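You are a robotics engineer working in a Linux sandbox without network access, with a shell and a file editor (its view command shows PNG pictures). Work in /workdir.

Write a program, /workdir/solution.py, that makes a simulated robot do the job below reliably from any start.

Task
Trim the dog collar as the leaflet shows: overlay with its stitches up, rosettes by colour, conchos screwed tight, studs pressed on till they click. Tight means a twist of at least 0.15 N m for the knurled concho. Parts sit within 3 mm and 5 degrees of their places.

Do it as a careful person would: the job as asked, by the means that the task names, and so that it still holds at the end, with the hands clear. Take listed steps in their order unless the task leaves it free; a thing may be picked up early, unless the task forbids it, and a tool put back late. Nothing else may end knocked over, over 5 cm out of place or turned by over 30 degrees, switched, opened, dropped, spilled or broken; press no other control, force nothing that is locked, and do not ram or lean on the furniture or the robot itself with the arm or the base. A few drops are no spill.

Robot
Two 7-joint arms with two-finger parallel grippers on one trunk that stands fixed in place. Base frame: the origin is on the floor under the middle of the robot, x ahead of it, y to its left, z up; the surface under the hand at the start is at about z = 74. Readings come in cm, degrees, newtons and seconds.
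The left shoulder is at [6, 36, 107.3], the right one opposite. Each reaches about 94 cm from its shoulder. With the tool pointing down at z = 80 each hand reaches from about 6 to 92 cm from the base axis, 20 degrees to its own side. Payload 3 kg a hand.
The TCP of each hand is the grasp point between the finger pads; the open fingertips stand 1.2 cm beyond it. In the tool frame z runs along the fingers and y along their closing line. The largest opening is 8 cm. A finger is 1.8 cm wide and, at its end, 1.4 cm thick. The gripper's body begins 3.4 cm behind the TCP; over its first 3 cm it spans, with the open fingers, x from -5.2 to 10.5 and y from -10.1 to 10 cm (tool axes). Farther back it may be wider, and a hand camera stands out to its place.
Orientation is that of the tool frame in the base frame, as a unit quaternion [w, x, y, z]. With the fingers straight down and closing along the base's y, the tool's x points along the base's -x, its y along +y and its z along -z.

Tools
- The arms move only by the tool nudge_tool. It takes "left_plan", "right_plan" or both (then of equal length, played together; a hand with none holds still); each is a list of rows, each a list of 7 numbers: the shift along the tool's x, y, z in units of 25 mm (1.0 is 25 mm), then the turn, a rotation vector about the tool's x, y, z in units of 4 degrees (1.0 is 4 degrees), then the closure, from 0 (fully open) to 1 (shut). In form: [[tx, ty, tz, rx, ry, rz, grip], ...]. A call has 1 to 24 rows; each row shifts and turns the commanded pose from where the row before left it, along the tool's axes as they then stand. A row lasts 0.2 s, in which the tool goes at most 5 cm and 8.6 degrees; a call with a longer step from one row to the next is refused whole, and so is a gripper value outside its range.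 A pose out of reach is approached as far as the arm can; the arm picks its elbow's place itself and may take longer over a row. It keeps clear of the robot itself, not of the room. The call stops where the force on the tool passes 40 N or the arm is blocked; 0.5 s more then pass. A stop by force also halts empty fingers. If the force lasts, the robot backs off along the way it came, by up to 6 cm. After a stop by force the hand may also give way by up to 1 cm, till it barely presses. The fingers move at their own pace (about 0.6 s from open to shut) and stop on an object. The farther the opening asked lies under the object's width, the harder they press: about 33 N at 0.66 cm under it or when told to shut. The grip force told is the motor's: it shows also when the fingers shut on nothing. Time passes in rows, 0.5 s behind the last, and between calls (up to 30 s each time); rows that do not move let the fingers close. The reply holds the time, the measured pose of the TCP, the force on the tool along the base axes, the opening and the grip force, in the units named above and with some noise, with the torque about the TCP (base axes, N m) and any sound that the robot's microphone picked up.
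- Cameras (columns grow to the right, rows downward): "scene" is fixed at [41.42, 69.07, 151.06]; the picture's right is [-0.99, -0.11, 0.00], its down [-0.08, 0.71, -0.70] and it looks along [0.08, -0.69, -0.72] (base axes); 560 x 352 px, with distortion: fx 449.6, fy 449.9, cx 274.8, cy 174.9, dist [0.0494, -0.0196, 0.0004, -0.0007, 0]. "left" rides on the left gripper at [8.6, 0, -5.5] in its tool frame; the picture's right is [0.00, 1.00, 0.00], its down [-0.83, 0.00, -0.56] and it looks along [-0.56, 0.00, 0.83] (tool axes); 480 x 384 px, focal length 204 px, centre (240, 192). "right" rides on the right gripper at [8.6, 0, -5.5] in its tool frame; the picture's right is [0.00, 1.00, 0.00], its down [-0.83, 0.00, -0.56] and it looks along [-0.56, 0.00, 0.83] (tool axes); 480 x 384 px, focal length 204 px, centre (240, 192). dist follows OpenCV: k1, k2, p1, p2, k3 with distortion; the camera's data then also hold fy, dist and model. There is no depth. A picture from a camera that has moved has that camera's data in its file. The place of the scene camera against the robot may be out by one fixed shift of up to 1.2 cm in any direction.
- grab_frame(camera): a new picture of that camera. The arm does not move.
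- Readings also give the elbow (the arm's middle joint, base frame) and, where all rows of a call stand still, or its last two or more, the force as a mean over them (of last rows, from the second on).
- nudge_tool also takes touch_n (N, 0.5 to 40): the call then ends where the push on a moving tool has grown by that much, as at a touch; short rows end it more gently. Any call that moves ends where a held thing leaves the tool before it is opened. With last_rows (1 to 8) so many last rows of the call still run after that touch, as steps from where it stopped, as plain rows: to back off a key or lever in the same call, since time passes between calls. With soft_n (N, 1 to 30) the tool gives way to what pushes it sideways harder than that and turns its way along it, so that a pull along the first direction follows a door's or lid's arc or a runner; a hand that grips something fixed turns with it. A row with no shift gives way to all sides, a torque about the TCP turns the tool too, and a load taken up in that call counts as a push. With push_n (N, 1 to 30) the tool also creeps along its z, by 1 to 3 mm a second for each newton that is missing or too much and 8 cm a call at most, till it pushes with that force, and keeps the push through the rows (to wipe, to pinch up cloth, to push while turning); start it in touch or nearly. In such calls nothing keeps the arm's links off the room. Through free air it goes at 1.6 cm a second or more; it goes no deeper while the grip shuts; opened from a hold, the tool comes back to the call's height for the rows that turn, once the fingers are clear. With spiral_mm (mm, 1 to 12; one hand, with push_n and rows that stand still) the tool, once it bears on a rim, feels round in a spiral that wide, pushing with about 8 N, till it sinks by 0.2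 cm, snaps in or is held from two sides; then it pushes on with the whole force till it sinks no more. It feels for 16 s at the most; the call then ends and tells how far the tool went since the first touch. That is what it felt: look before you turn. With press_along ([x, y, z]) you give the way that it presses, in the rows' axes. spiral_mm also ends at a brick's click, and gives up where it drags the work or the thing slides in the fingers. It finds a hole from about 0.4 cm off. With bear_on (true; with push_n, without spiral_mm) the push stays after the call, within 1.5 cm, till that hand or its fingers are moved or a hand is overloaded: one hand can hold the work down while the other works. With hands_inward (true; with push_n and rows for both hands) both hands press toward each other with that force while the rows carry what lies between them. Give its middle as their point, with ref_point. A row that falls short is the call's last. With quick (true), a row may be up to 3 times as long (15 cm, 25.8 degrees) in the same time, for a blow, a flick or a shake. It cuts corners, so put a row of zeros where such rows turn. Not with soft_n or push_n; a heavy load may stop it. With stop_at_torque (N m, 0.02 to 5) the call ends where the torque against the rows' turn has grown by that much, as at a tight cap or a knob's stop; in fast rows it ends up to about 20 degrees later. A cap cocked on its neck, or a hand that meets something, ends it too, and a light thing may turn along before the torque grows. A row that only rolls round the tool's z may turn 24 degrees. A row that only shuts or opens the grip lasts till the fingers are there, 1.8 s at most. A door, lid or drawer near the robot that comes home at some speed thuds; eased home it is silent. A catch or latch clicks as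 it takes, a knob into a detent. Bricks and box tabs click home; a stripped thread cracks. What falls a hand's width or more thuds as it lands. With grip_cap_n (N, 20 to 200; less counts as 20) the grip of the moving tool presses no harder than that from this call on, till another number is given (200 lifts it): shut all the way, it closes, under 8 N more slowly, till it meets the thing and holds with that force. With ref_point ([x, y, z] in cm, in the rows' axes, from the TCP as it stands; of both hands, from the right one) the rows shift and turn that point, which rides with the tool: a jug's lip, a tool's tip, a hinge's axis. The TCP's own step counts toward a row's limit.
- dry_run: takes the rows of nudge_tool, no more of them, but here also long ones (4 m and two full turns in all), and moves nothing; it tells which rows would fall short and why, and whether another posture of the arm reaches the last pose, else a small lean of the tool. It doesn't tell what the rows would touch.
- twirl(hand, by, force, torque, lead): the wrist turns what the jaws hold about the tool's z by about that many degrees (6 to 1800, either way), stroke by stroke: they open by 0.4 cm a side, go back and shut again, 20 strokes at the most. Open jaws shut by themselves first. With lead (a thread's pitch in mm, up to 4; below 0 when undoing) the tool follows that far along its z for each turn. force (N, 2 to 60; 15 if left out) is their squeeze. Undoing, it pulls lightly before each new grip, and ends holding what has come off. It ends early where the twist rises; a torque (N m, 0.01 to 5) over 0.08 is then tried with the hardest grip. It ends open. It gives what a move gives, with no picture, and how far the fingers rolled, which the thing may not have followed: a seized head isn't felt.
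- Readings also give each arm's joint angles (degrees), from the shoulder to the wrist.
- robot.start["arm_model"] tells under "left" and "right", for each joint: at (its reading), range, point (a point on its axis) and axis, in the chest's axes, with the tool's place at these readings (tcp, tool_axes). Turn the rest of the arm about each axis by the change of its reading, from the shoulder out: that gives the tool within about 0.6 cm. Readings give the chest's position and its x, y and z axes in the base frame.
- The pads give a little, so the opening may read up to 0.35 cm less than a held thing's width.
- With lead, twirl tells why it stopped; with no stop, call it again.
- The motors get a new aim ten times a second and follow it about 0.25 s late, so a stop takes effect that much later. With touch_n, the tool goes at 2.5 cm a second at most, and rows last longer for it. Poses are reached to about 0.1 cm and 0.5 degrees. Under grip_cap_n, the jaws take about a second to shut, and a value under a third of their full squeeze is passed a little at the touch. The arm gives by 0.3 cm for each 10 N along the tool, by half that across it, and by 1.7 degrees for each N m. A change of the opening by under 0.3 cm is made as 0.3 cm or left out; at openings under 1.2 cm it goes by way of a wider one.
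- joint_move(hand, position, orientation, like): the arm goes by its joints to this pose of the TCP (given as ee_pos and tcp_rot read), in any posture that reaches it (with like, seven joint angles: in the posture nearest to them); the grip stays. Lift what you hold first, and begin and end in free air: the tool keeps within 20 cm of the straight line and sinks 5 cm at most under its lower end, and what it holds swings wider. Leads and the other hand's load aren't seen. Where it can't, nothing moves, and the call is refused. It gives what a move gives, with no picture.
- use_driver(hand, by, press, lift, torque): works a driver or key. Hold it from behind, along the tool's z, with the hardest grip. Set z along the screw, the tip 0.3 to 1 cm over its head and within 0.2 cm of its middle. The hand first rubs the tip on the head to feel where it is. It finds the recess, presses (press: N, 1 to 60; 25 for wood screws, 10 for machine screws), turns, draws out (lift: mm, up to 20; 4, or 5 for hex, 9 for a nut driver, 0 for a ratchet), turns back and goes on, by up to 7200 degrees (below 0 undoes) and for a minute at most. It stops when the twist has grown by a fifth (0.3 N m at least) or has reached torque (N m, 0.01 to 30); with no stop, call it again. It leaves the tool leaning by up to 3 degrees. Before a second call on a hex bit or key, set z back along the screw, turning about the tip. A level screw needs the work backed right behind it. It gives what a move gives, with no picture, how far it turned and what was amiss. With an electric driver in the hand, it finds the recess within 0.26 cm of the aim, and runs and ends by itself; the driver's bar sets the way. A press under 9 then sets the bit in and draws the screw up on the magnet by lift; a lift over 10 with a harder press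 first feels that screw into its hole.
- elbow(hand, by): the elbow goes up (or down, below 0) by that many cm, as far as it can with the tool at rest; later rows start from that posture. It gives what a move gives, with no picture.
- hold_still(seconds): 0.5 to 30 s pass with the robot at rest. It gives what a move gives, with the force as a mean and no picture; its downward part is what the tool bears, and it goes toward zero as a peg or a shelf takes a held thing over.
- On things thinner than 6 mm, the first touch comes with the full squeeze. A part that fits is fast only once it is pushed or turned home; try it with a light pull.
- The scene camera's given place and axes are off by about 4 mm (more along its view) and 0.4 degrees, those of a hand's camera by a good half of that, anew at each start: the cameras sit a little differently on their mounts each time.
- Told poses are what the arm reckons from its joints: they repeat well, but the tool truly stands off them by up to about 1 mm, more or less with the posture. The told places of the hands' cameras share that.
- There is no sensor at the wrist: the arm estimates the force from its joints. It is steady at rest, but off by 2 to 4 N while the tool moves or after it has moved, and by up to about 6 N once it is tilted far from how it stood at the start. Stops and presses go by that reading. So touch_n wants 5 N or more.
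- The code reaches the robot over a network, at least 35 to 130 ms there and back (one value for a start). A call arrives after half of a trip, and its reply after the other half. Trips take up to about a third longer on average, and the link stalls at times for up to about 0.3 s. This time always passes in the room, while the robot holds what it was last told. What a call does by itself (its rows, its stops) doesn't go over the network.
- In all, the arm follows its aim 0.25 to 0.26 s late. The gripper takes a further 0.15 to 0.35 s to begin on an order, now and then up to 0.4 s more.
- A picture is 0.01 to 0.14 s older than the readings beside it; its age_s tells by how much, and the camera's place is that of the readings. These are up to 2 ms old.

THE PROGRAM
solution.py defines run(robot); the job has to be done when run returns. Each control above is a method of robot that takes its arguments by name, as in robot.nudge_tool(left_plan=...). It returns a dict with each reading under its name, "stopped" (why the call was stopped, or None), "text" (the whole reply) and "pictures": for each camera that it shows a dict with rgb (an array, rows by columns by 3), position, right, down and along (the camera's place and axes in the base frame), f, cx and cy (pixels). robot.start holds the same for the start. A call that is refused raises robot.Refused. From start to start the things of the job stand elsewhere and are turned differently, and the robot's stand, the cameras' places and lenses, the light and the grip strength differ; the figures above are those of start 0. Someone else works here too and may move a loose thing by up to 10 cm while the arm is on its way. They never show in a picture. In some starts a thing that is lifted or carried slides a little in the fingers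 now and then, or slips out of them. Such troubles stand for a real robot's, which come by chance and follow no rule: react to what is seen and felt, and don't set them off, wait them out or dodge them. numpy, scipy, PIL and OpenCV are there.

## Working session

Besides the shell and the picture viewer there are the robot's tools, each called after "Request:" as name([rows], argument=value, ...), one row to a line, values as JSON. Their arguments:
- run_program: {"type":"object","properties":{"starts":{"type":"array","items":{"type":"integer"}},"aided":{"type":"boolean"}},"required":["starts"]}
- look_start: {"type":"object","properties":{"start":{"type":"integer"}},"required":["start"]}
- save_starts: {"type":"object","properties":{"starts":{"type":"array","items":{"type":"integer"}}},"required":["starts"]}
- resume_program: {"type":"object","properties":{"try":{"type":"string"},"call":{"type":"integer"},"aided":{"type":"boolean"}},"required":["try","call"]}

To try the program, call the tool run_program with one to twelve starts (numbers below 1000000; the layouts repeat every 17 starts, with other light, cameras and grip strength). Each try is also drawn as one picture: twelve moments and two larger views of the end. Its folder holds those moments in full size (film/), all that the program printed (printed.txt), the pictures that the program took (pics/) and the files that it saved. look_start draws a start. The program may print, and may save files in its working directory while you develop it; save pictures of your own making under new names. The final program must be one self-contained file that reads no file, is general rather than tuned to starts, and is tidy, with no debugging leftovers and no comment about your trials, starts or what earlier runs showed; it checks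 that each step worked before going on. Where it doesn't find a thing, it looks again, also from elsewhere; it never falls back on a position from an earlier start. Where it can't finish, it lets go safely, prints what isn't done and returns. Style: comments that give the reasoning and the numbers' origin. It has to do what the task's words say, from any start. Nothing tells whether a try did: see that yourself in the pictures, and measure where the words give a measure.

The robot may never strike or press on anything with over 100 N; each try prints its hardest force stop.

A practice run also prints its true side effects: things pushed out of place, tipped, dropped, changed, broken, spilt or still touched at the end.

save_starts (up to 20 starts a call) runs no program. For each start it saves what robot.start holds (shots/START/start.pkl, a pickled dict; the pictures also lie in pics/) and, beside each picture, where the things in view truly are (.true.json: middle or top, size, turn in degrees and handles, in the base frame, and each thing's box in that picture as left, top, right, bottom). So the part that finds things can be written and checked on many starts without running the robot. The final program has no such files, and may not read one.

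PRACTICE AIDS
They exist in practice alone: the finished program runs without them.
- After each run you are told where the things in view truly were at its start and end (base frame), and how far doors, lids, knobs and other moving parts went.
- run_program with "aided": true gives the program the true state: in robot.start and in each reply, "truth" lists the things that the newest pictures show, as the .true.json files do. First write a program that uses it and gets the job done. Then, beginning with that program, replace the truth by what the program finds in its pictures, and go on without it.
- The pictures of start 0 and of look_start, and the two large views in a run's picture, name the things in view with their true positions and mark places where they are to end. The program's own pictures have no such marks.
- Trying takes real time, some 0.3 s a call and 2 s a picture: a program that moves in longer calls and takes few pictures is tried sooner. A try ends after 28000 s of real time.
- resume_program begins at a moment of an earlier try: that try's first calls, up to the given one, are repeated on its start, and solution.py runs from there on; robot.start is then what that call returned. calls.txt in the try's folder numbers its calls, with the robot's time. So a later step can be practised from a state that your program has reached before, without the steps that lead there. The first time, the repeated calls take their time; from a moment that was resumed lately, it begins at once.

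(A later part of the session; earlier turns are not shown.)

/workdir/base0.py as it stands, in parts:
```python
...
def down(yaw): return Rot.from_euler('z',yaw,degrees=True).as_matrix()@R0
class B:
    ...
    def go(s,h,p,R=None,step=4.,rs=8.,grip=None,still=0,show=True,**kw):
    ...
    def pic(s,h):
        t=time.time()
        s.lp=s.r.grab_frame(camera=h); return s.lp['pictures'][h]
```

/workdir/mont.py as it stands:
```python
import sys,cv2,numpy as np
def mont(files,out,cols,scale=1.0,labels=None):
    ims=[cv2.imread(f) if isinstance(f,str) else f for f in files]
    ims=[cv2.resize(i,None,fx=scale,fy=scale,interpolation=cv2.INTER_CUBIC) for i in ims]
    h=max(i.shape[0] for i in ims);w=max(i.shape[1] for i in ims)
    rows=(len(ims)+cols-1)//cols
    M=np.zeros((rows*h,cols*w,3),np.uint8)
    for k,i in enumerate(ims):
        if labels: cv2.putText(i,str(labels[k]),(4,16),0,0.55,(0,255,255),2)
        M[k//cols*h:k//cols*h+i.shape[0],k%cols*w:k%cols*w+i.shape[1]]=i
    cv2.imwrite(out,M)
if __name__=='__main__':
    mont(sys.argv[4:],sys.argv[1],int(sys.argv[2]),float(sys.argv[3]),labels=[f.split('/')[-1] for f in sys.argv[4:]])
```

View /workdir/view/a.png

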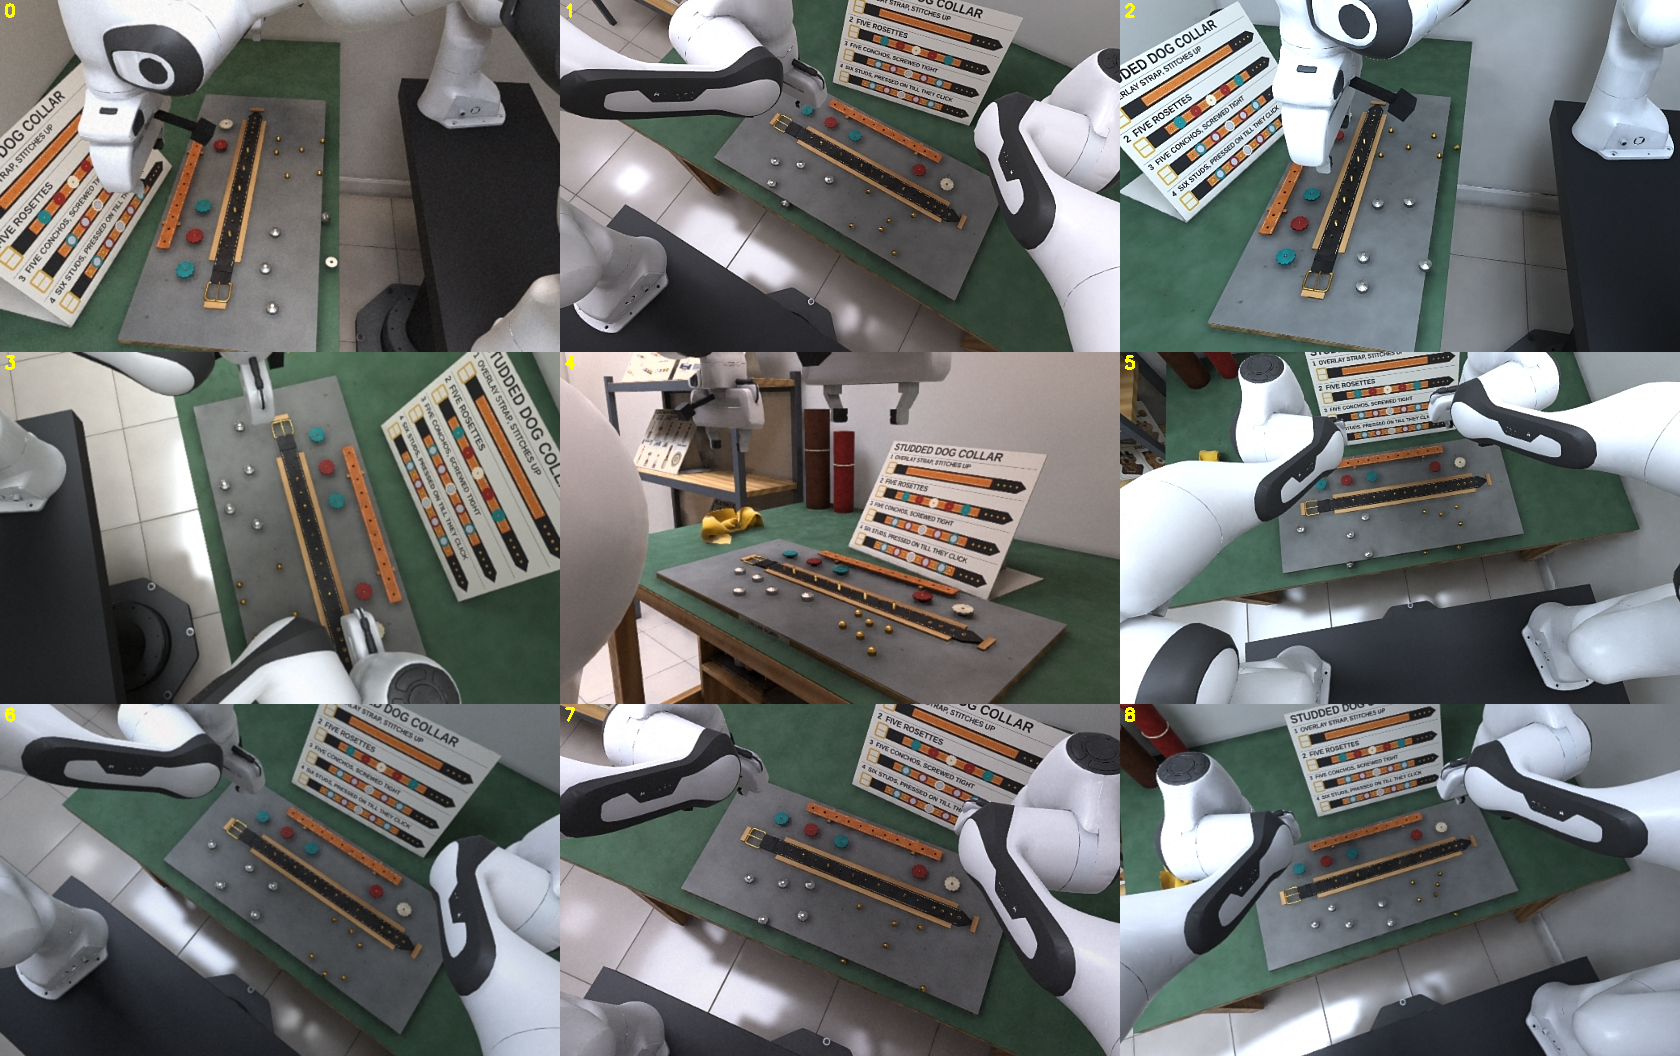

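View /workdir/view/b.png

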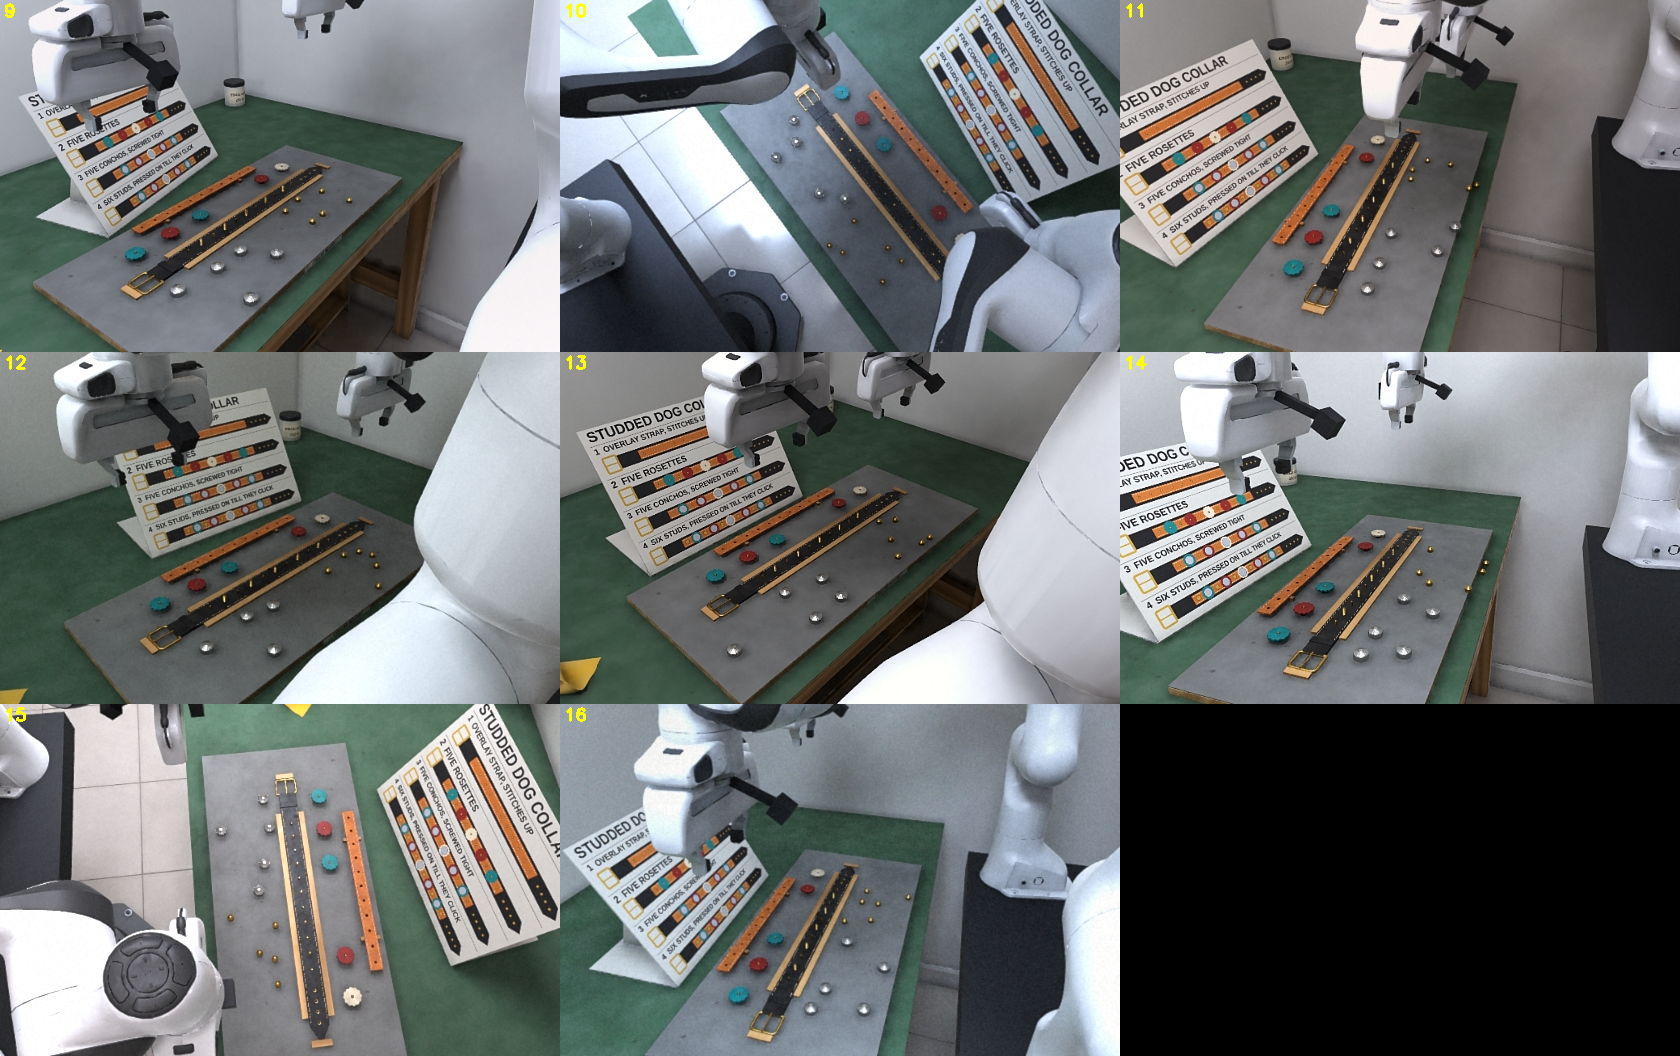

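View /workdir/view/c.png

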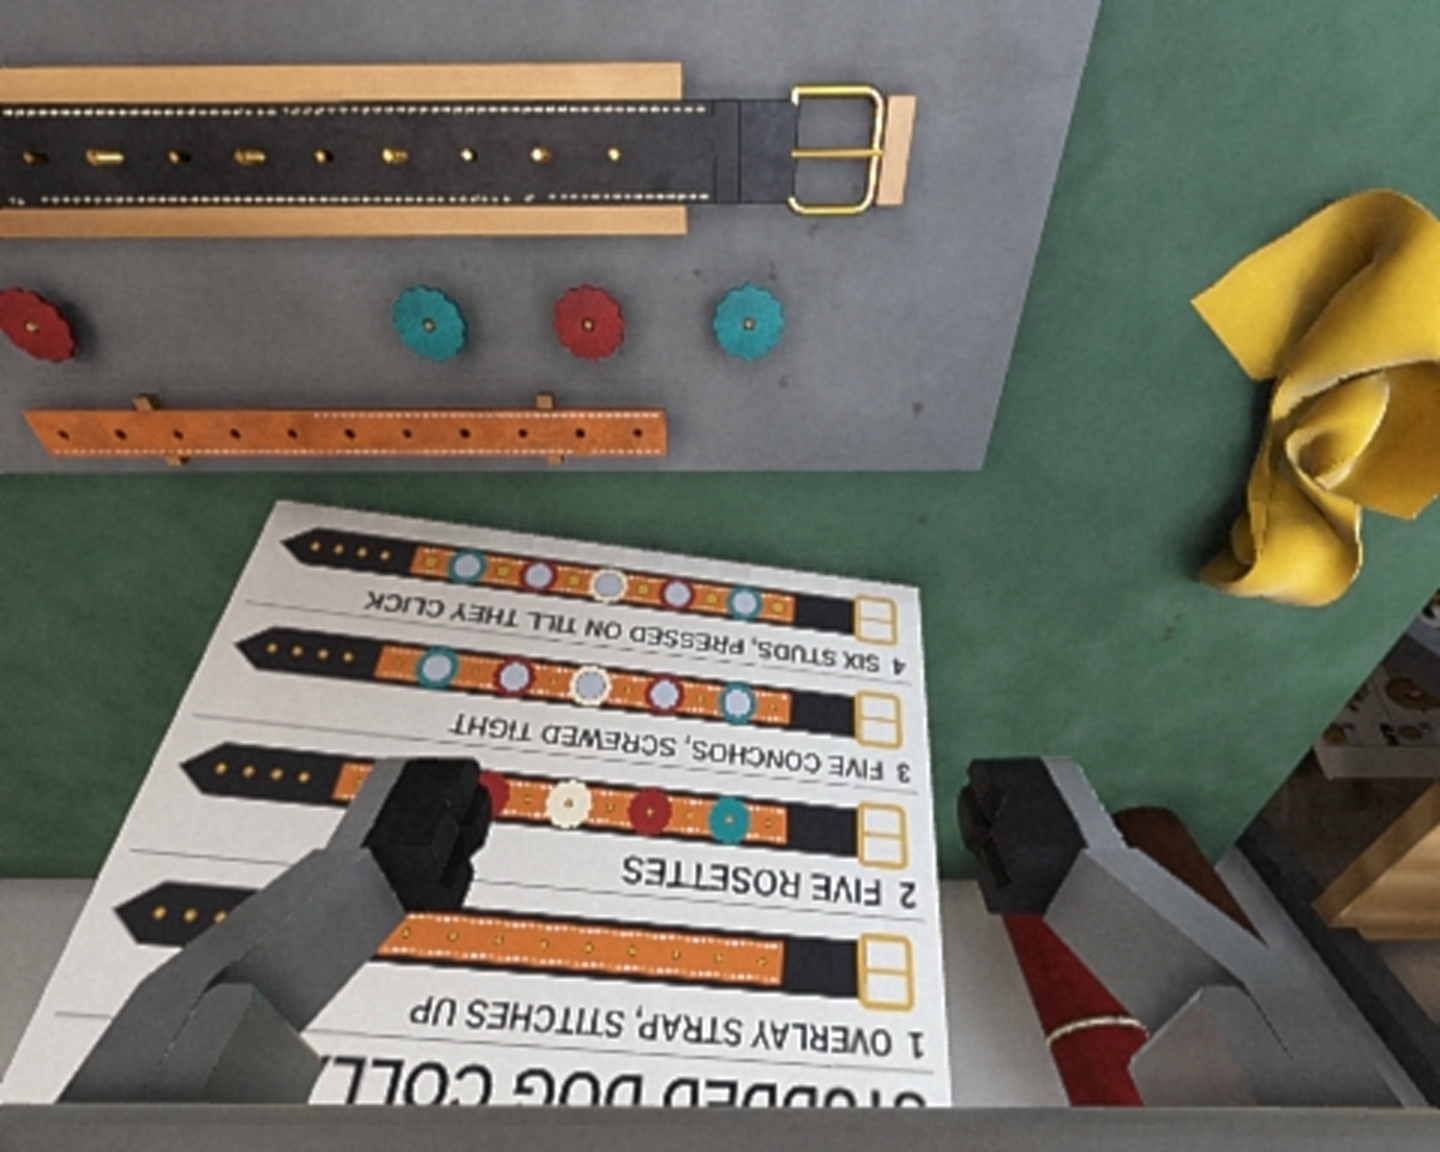

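View /workdir/runs/003_start0/film.png

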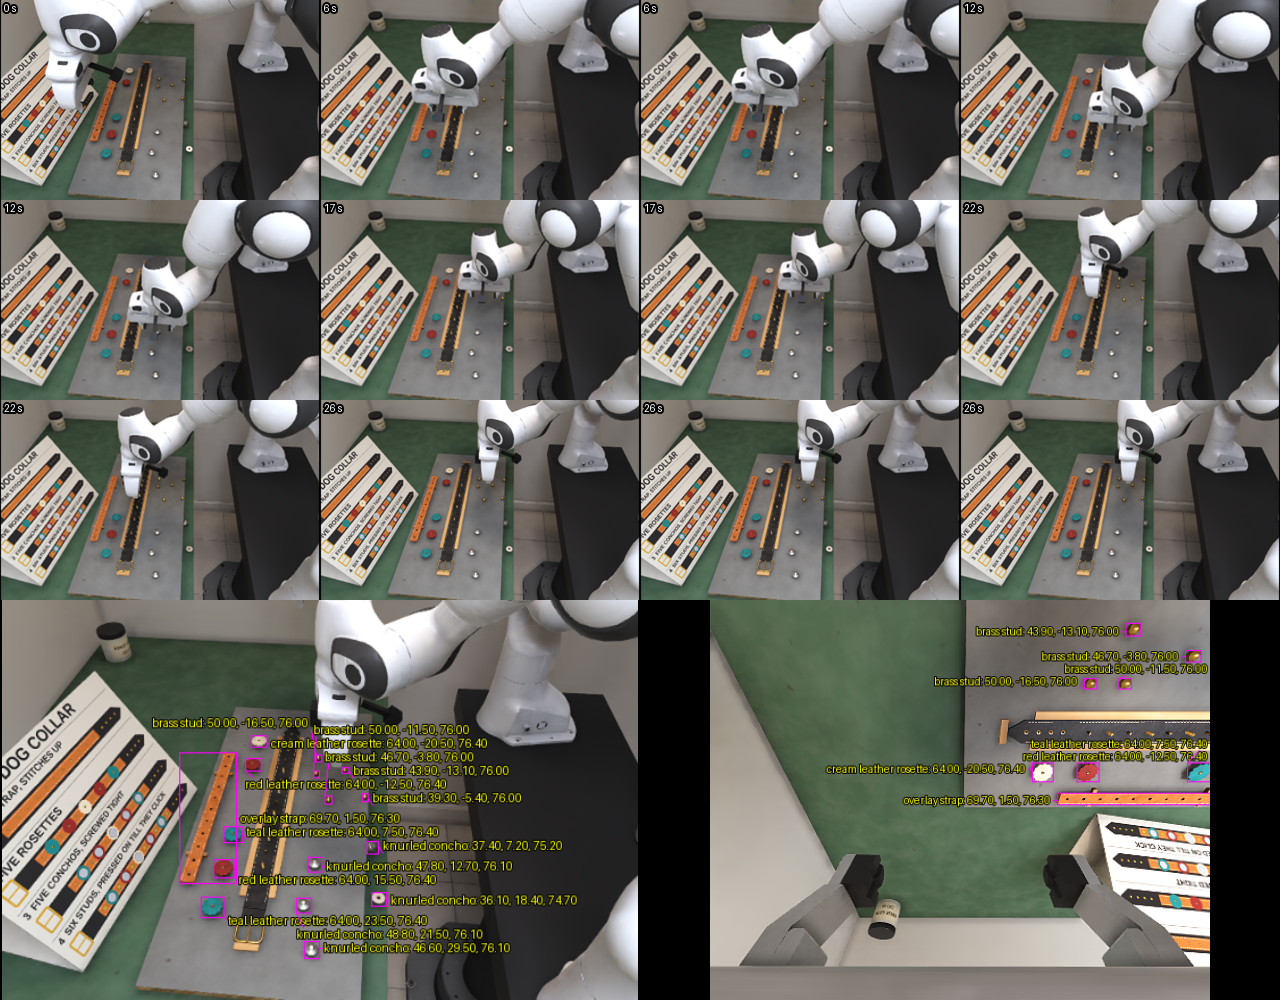

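```bash
cd /workdir; python3 mont.py view/a.png 2 1.7 runs/003_start0/pics/{003,008,010,012}_left.png;  python3 mont.py view/b.png 2 1.7 runs/003_start0/pics/{016,018,020,023}_left.png; python3 mont.py view/c.png 2 1.7 runs/003_start0/pics/{025,027,030,032}_left.png; cat runs/003_start0/calls.txt | tr '\n' ';'; ls runs/003_start0/pics/*.true.json 2>/dev/null | head -3
```

```text
1 1.0 s nudge_tool;2 2.6 s nudge_tool;3 2.7 s grab_frame;4 5.8 s nudge_tool;5 5.9 s grab_frame;6 7.1 s nudge_tool;7 7.2 s grab_frame;8 8.4 s nudge_tool;9 8.6 s grab_frame;10 9.6 s nudge_tool;11 9.7 s grab_frame;12 10.7 s nudge_tool;13 12.4 s nudge_tool;14 12.5 s grab_frame;15 13.7 s nudge_tool;16 13.8 s grab_frame;17 15.1 s nudge_tool;18 15.2 s grab_frame;19 17.4 s nudge_tool;20 17.6 s grab_frame;21 19.2 s nudge_tool;22 19.3 s grab_frame;23 22.3 s nudge_tool;24 22.5 s grab_frame;25 23.9 s nudge_tool;26 24.0 s grab_frame;27 25.8 s nudge_tool;28 26.0 s grab_frame;29 26.1 s grab_frame;
```

View /workdir/view/a.png

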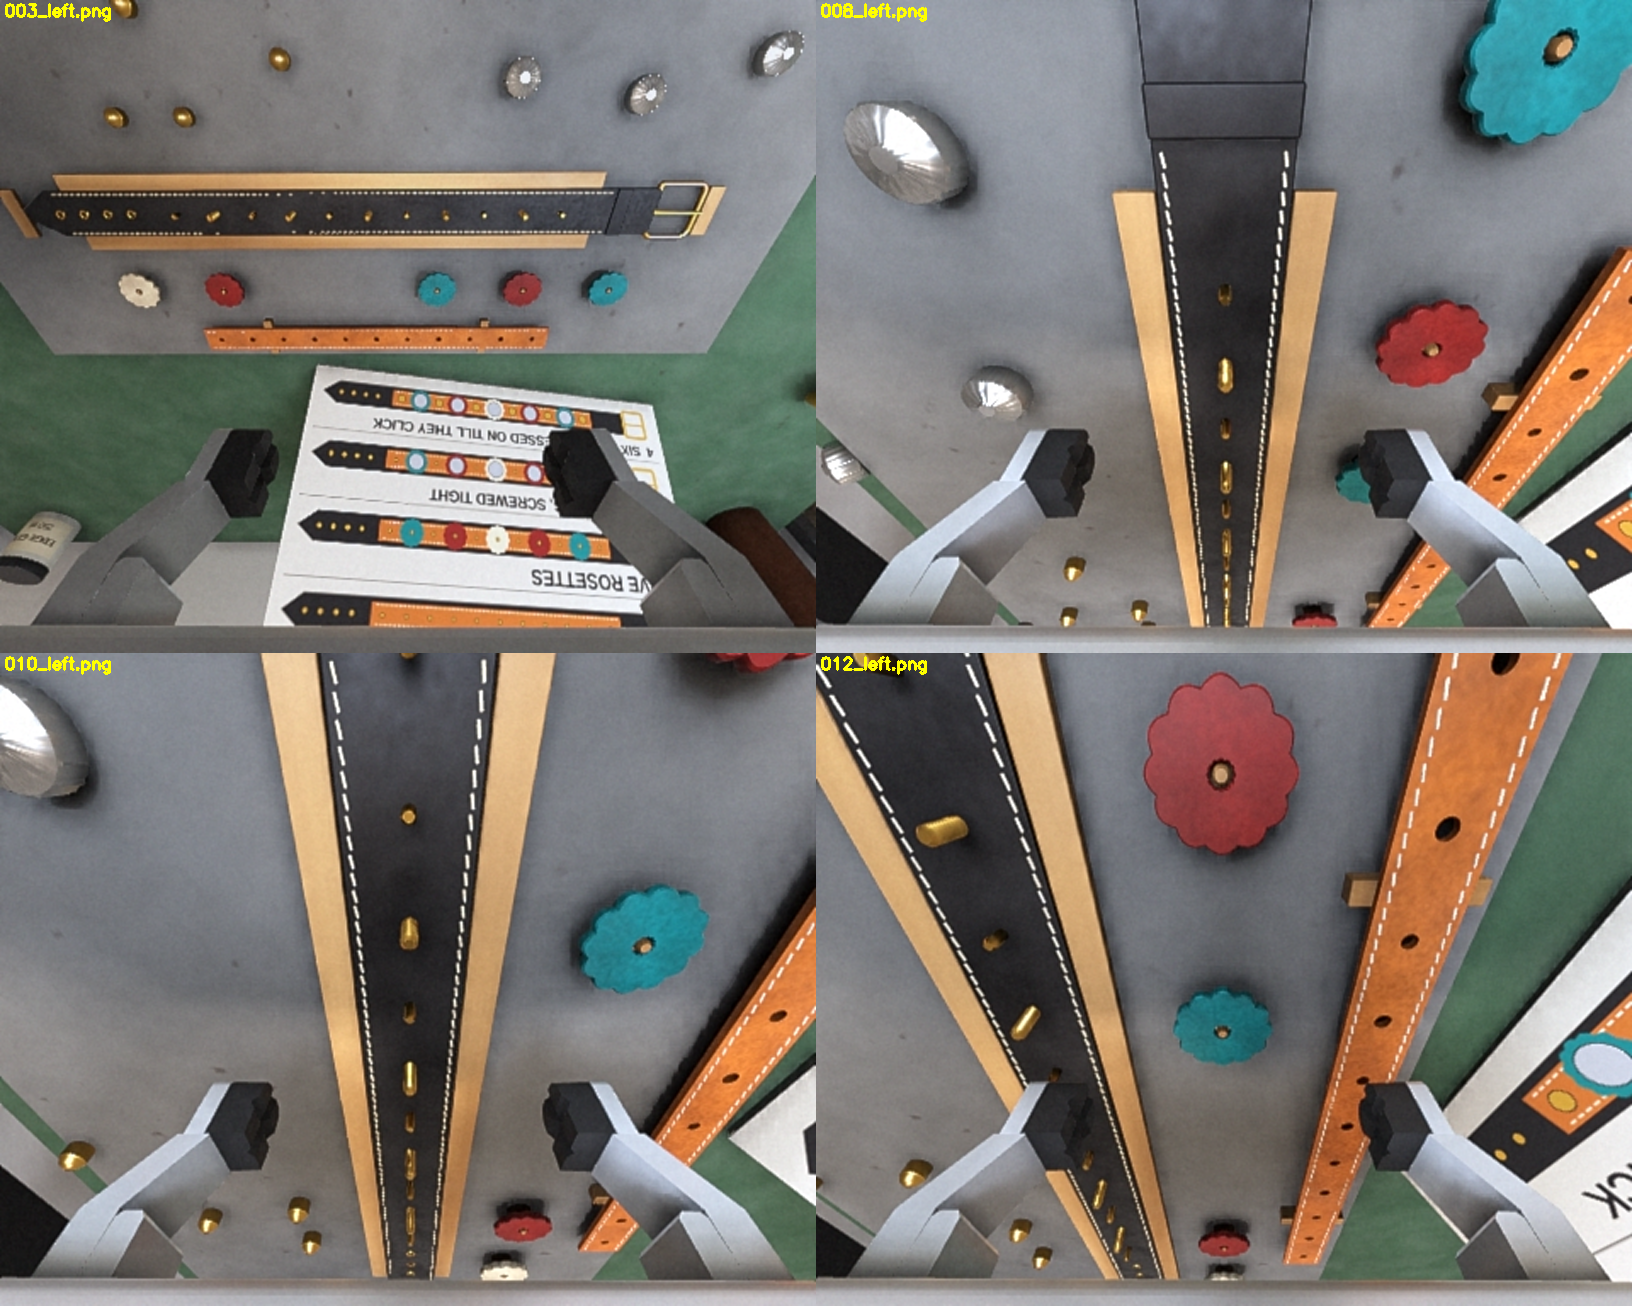

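View /workdir/view/b.png

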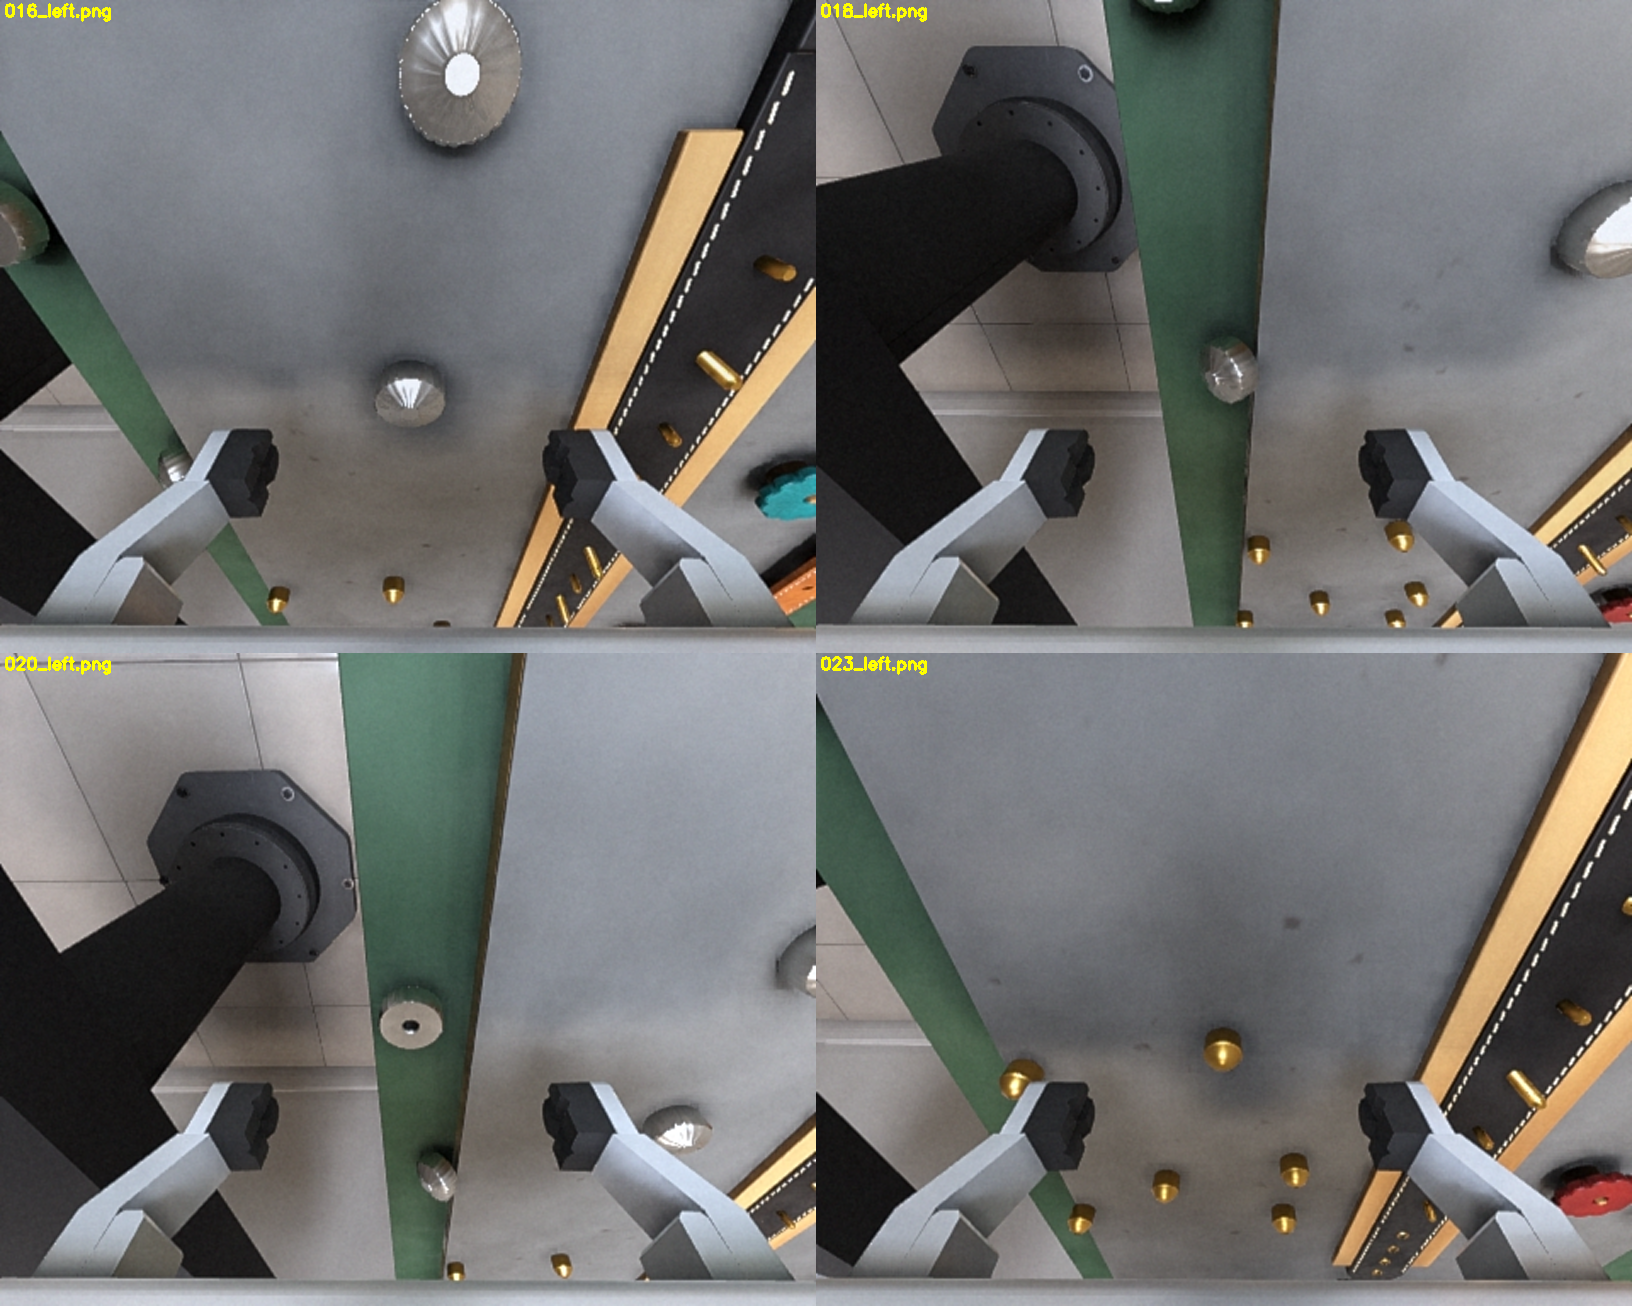

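View /workdir/view/c.png

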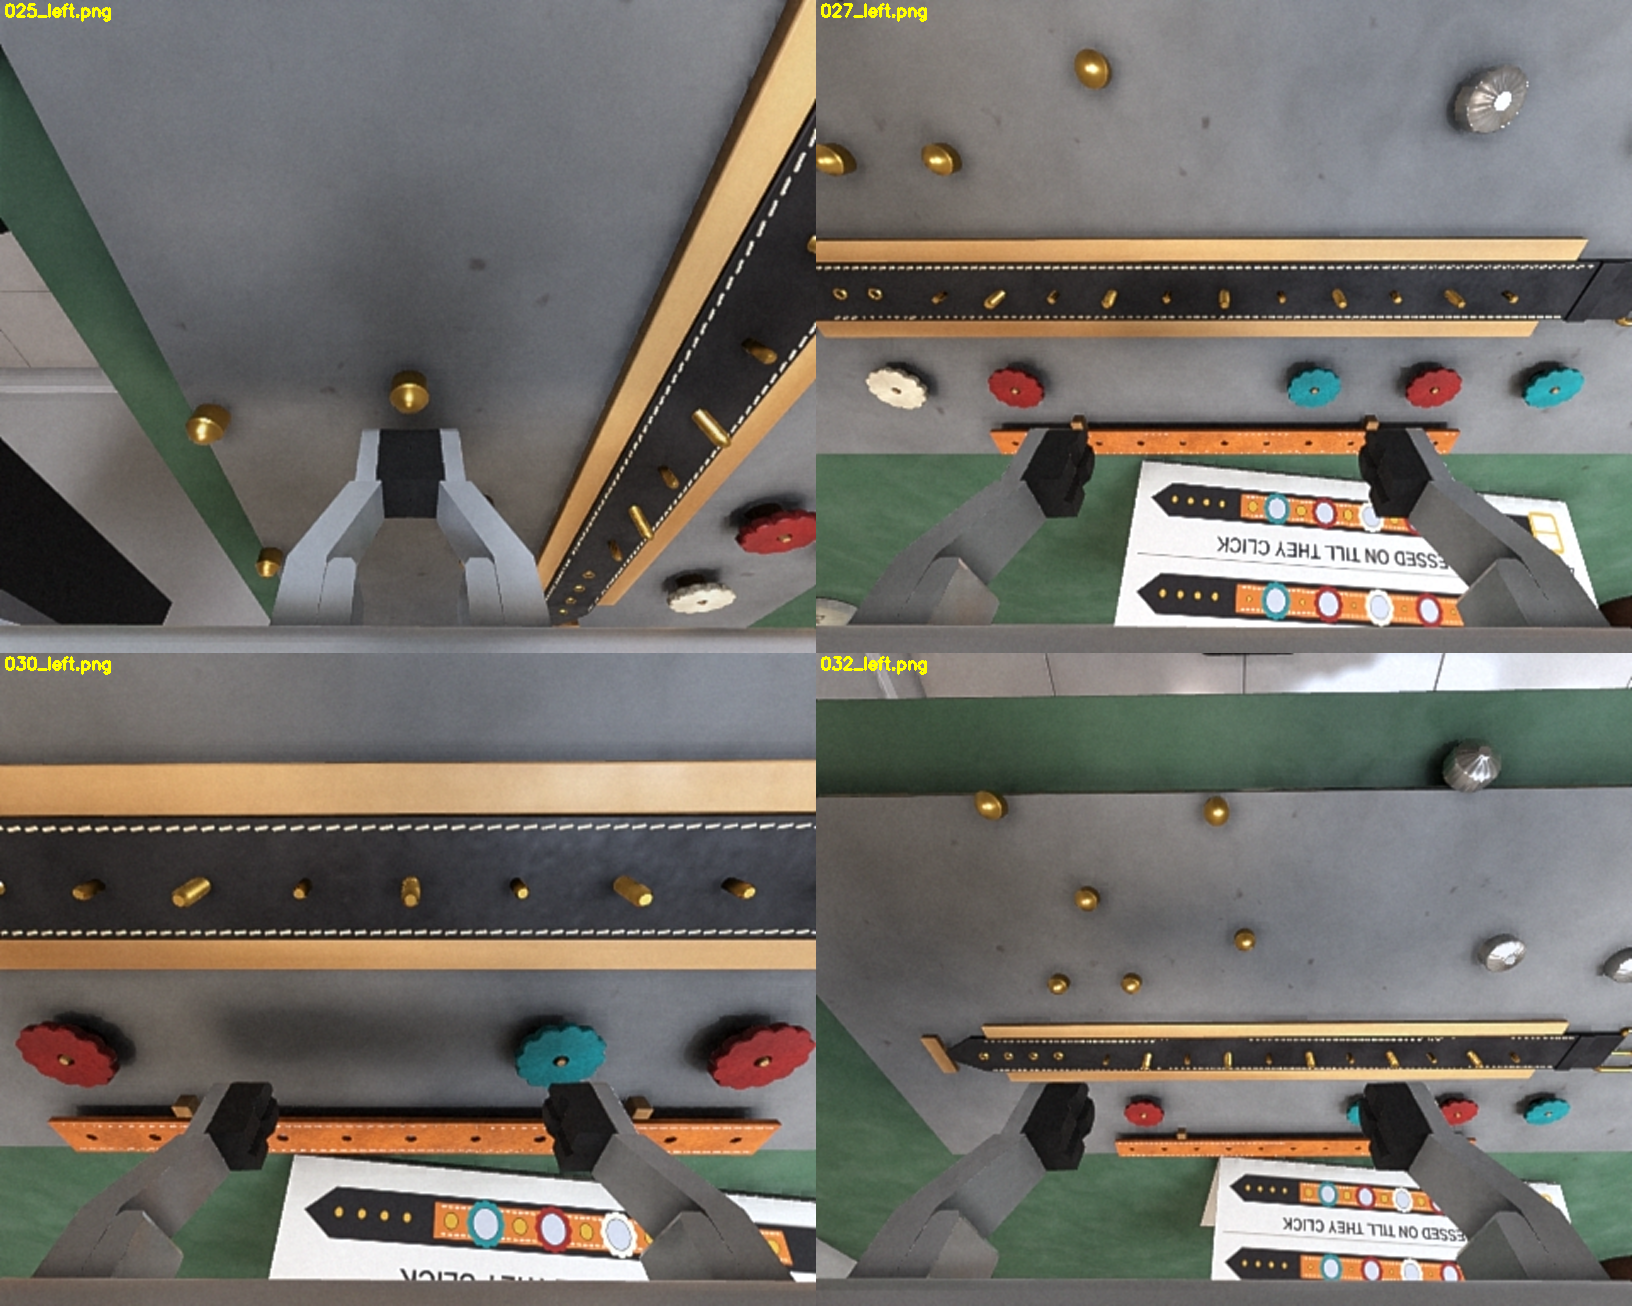

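```bash
cd /workdir; cat base0.py > solution.py; cat >> solution.py <<'E'
def run(robot):
    b=B(robot)
    T=robot.start['truth']
    o=[t for t in T if t['name']=='overlay strap'][0]['centre']
    cx,cy=o[0]-12.7,o[1]
    print(robot.start['left_ee_pos'],robot.start['right_ee_pos'],robot.start['left_tcp_rot'],robot.start['right_tcp_rot'])
    b.go('right',[48,-36,102],down(0))
    b.go('left',[48,0,102],down(0)); b.pic('left')
    b.go('left',[cx-6,cy+6,88],down(0)); b.pic('left')
    b.go('left',[cx-8,cy+18,86],down(0)); b.pic('left')
    b.go('left',[cx-8,cy+36,100],down(0))
    b.go('right',[cx-8,cy-10,86],down(0)); b.pic('right')
    b.go('right',[cx-14,cy-8,82],down(90)); b.pic('right')
E
```

```text
(no output)
```

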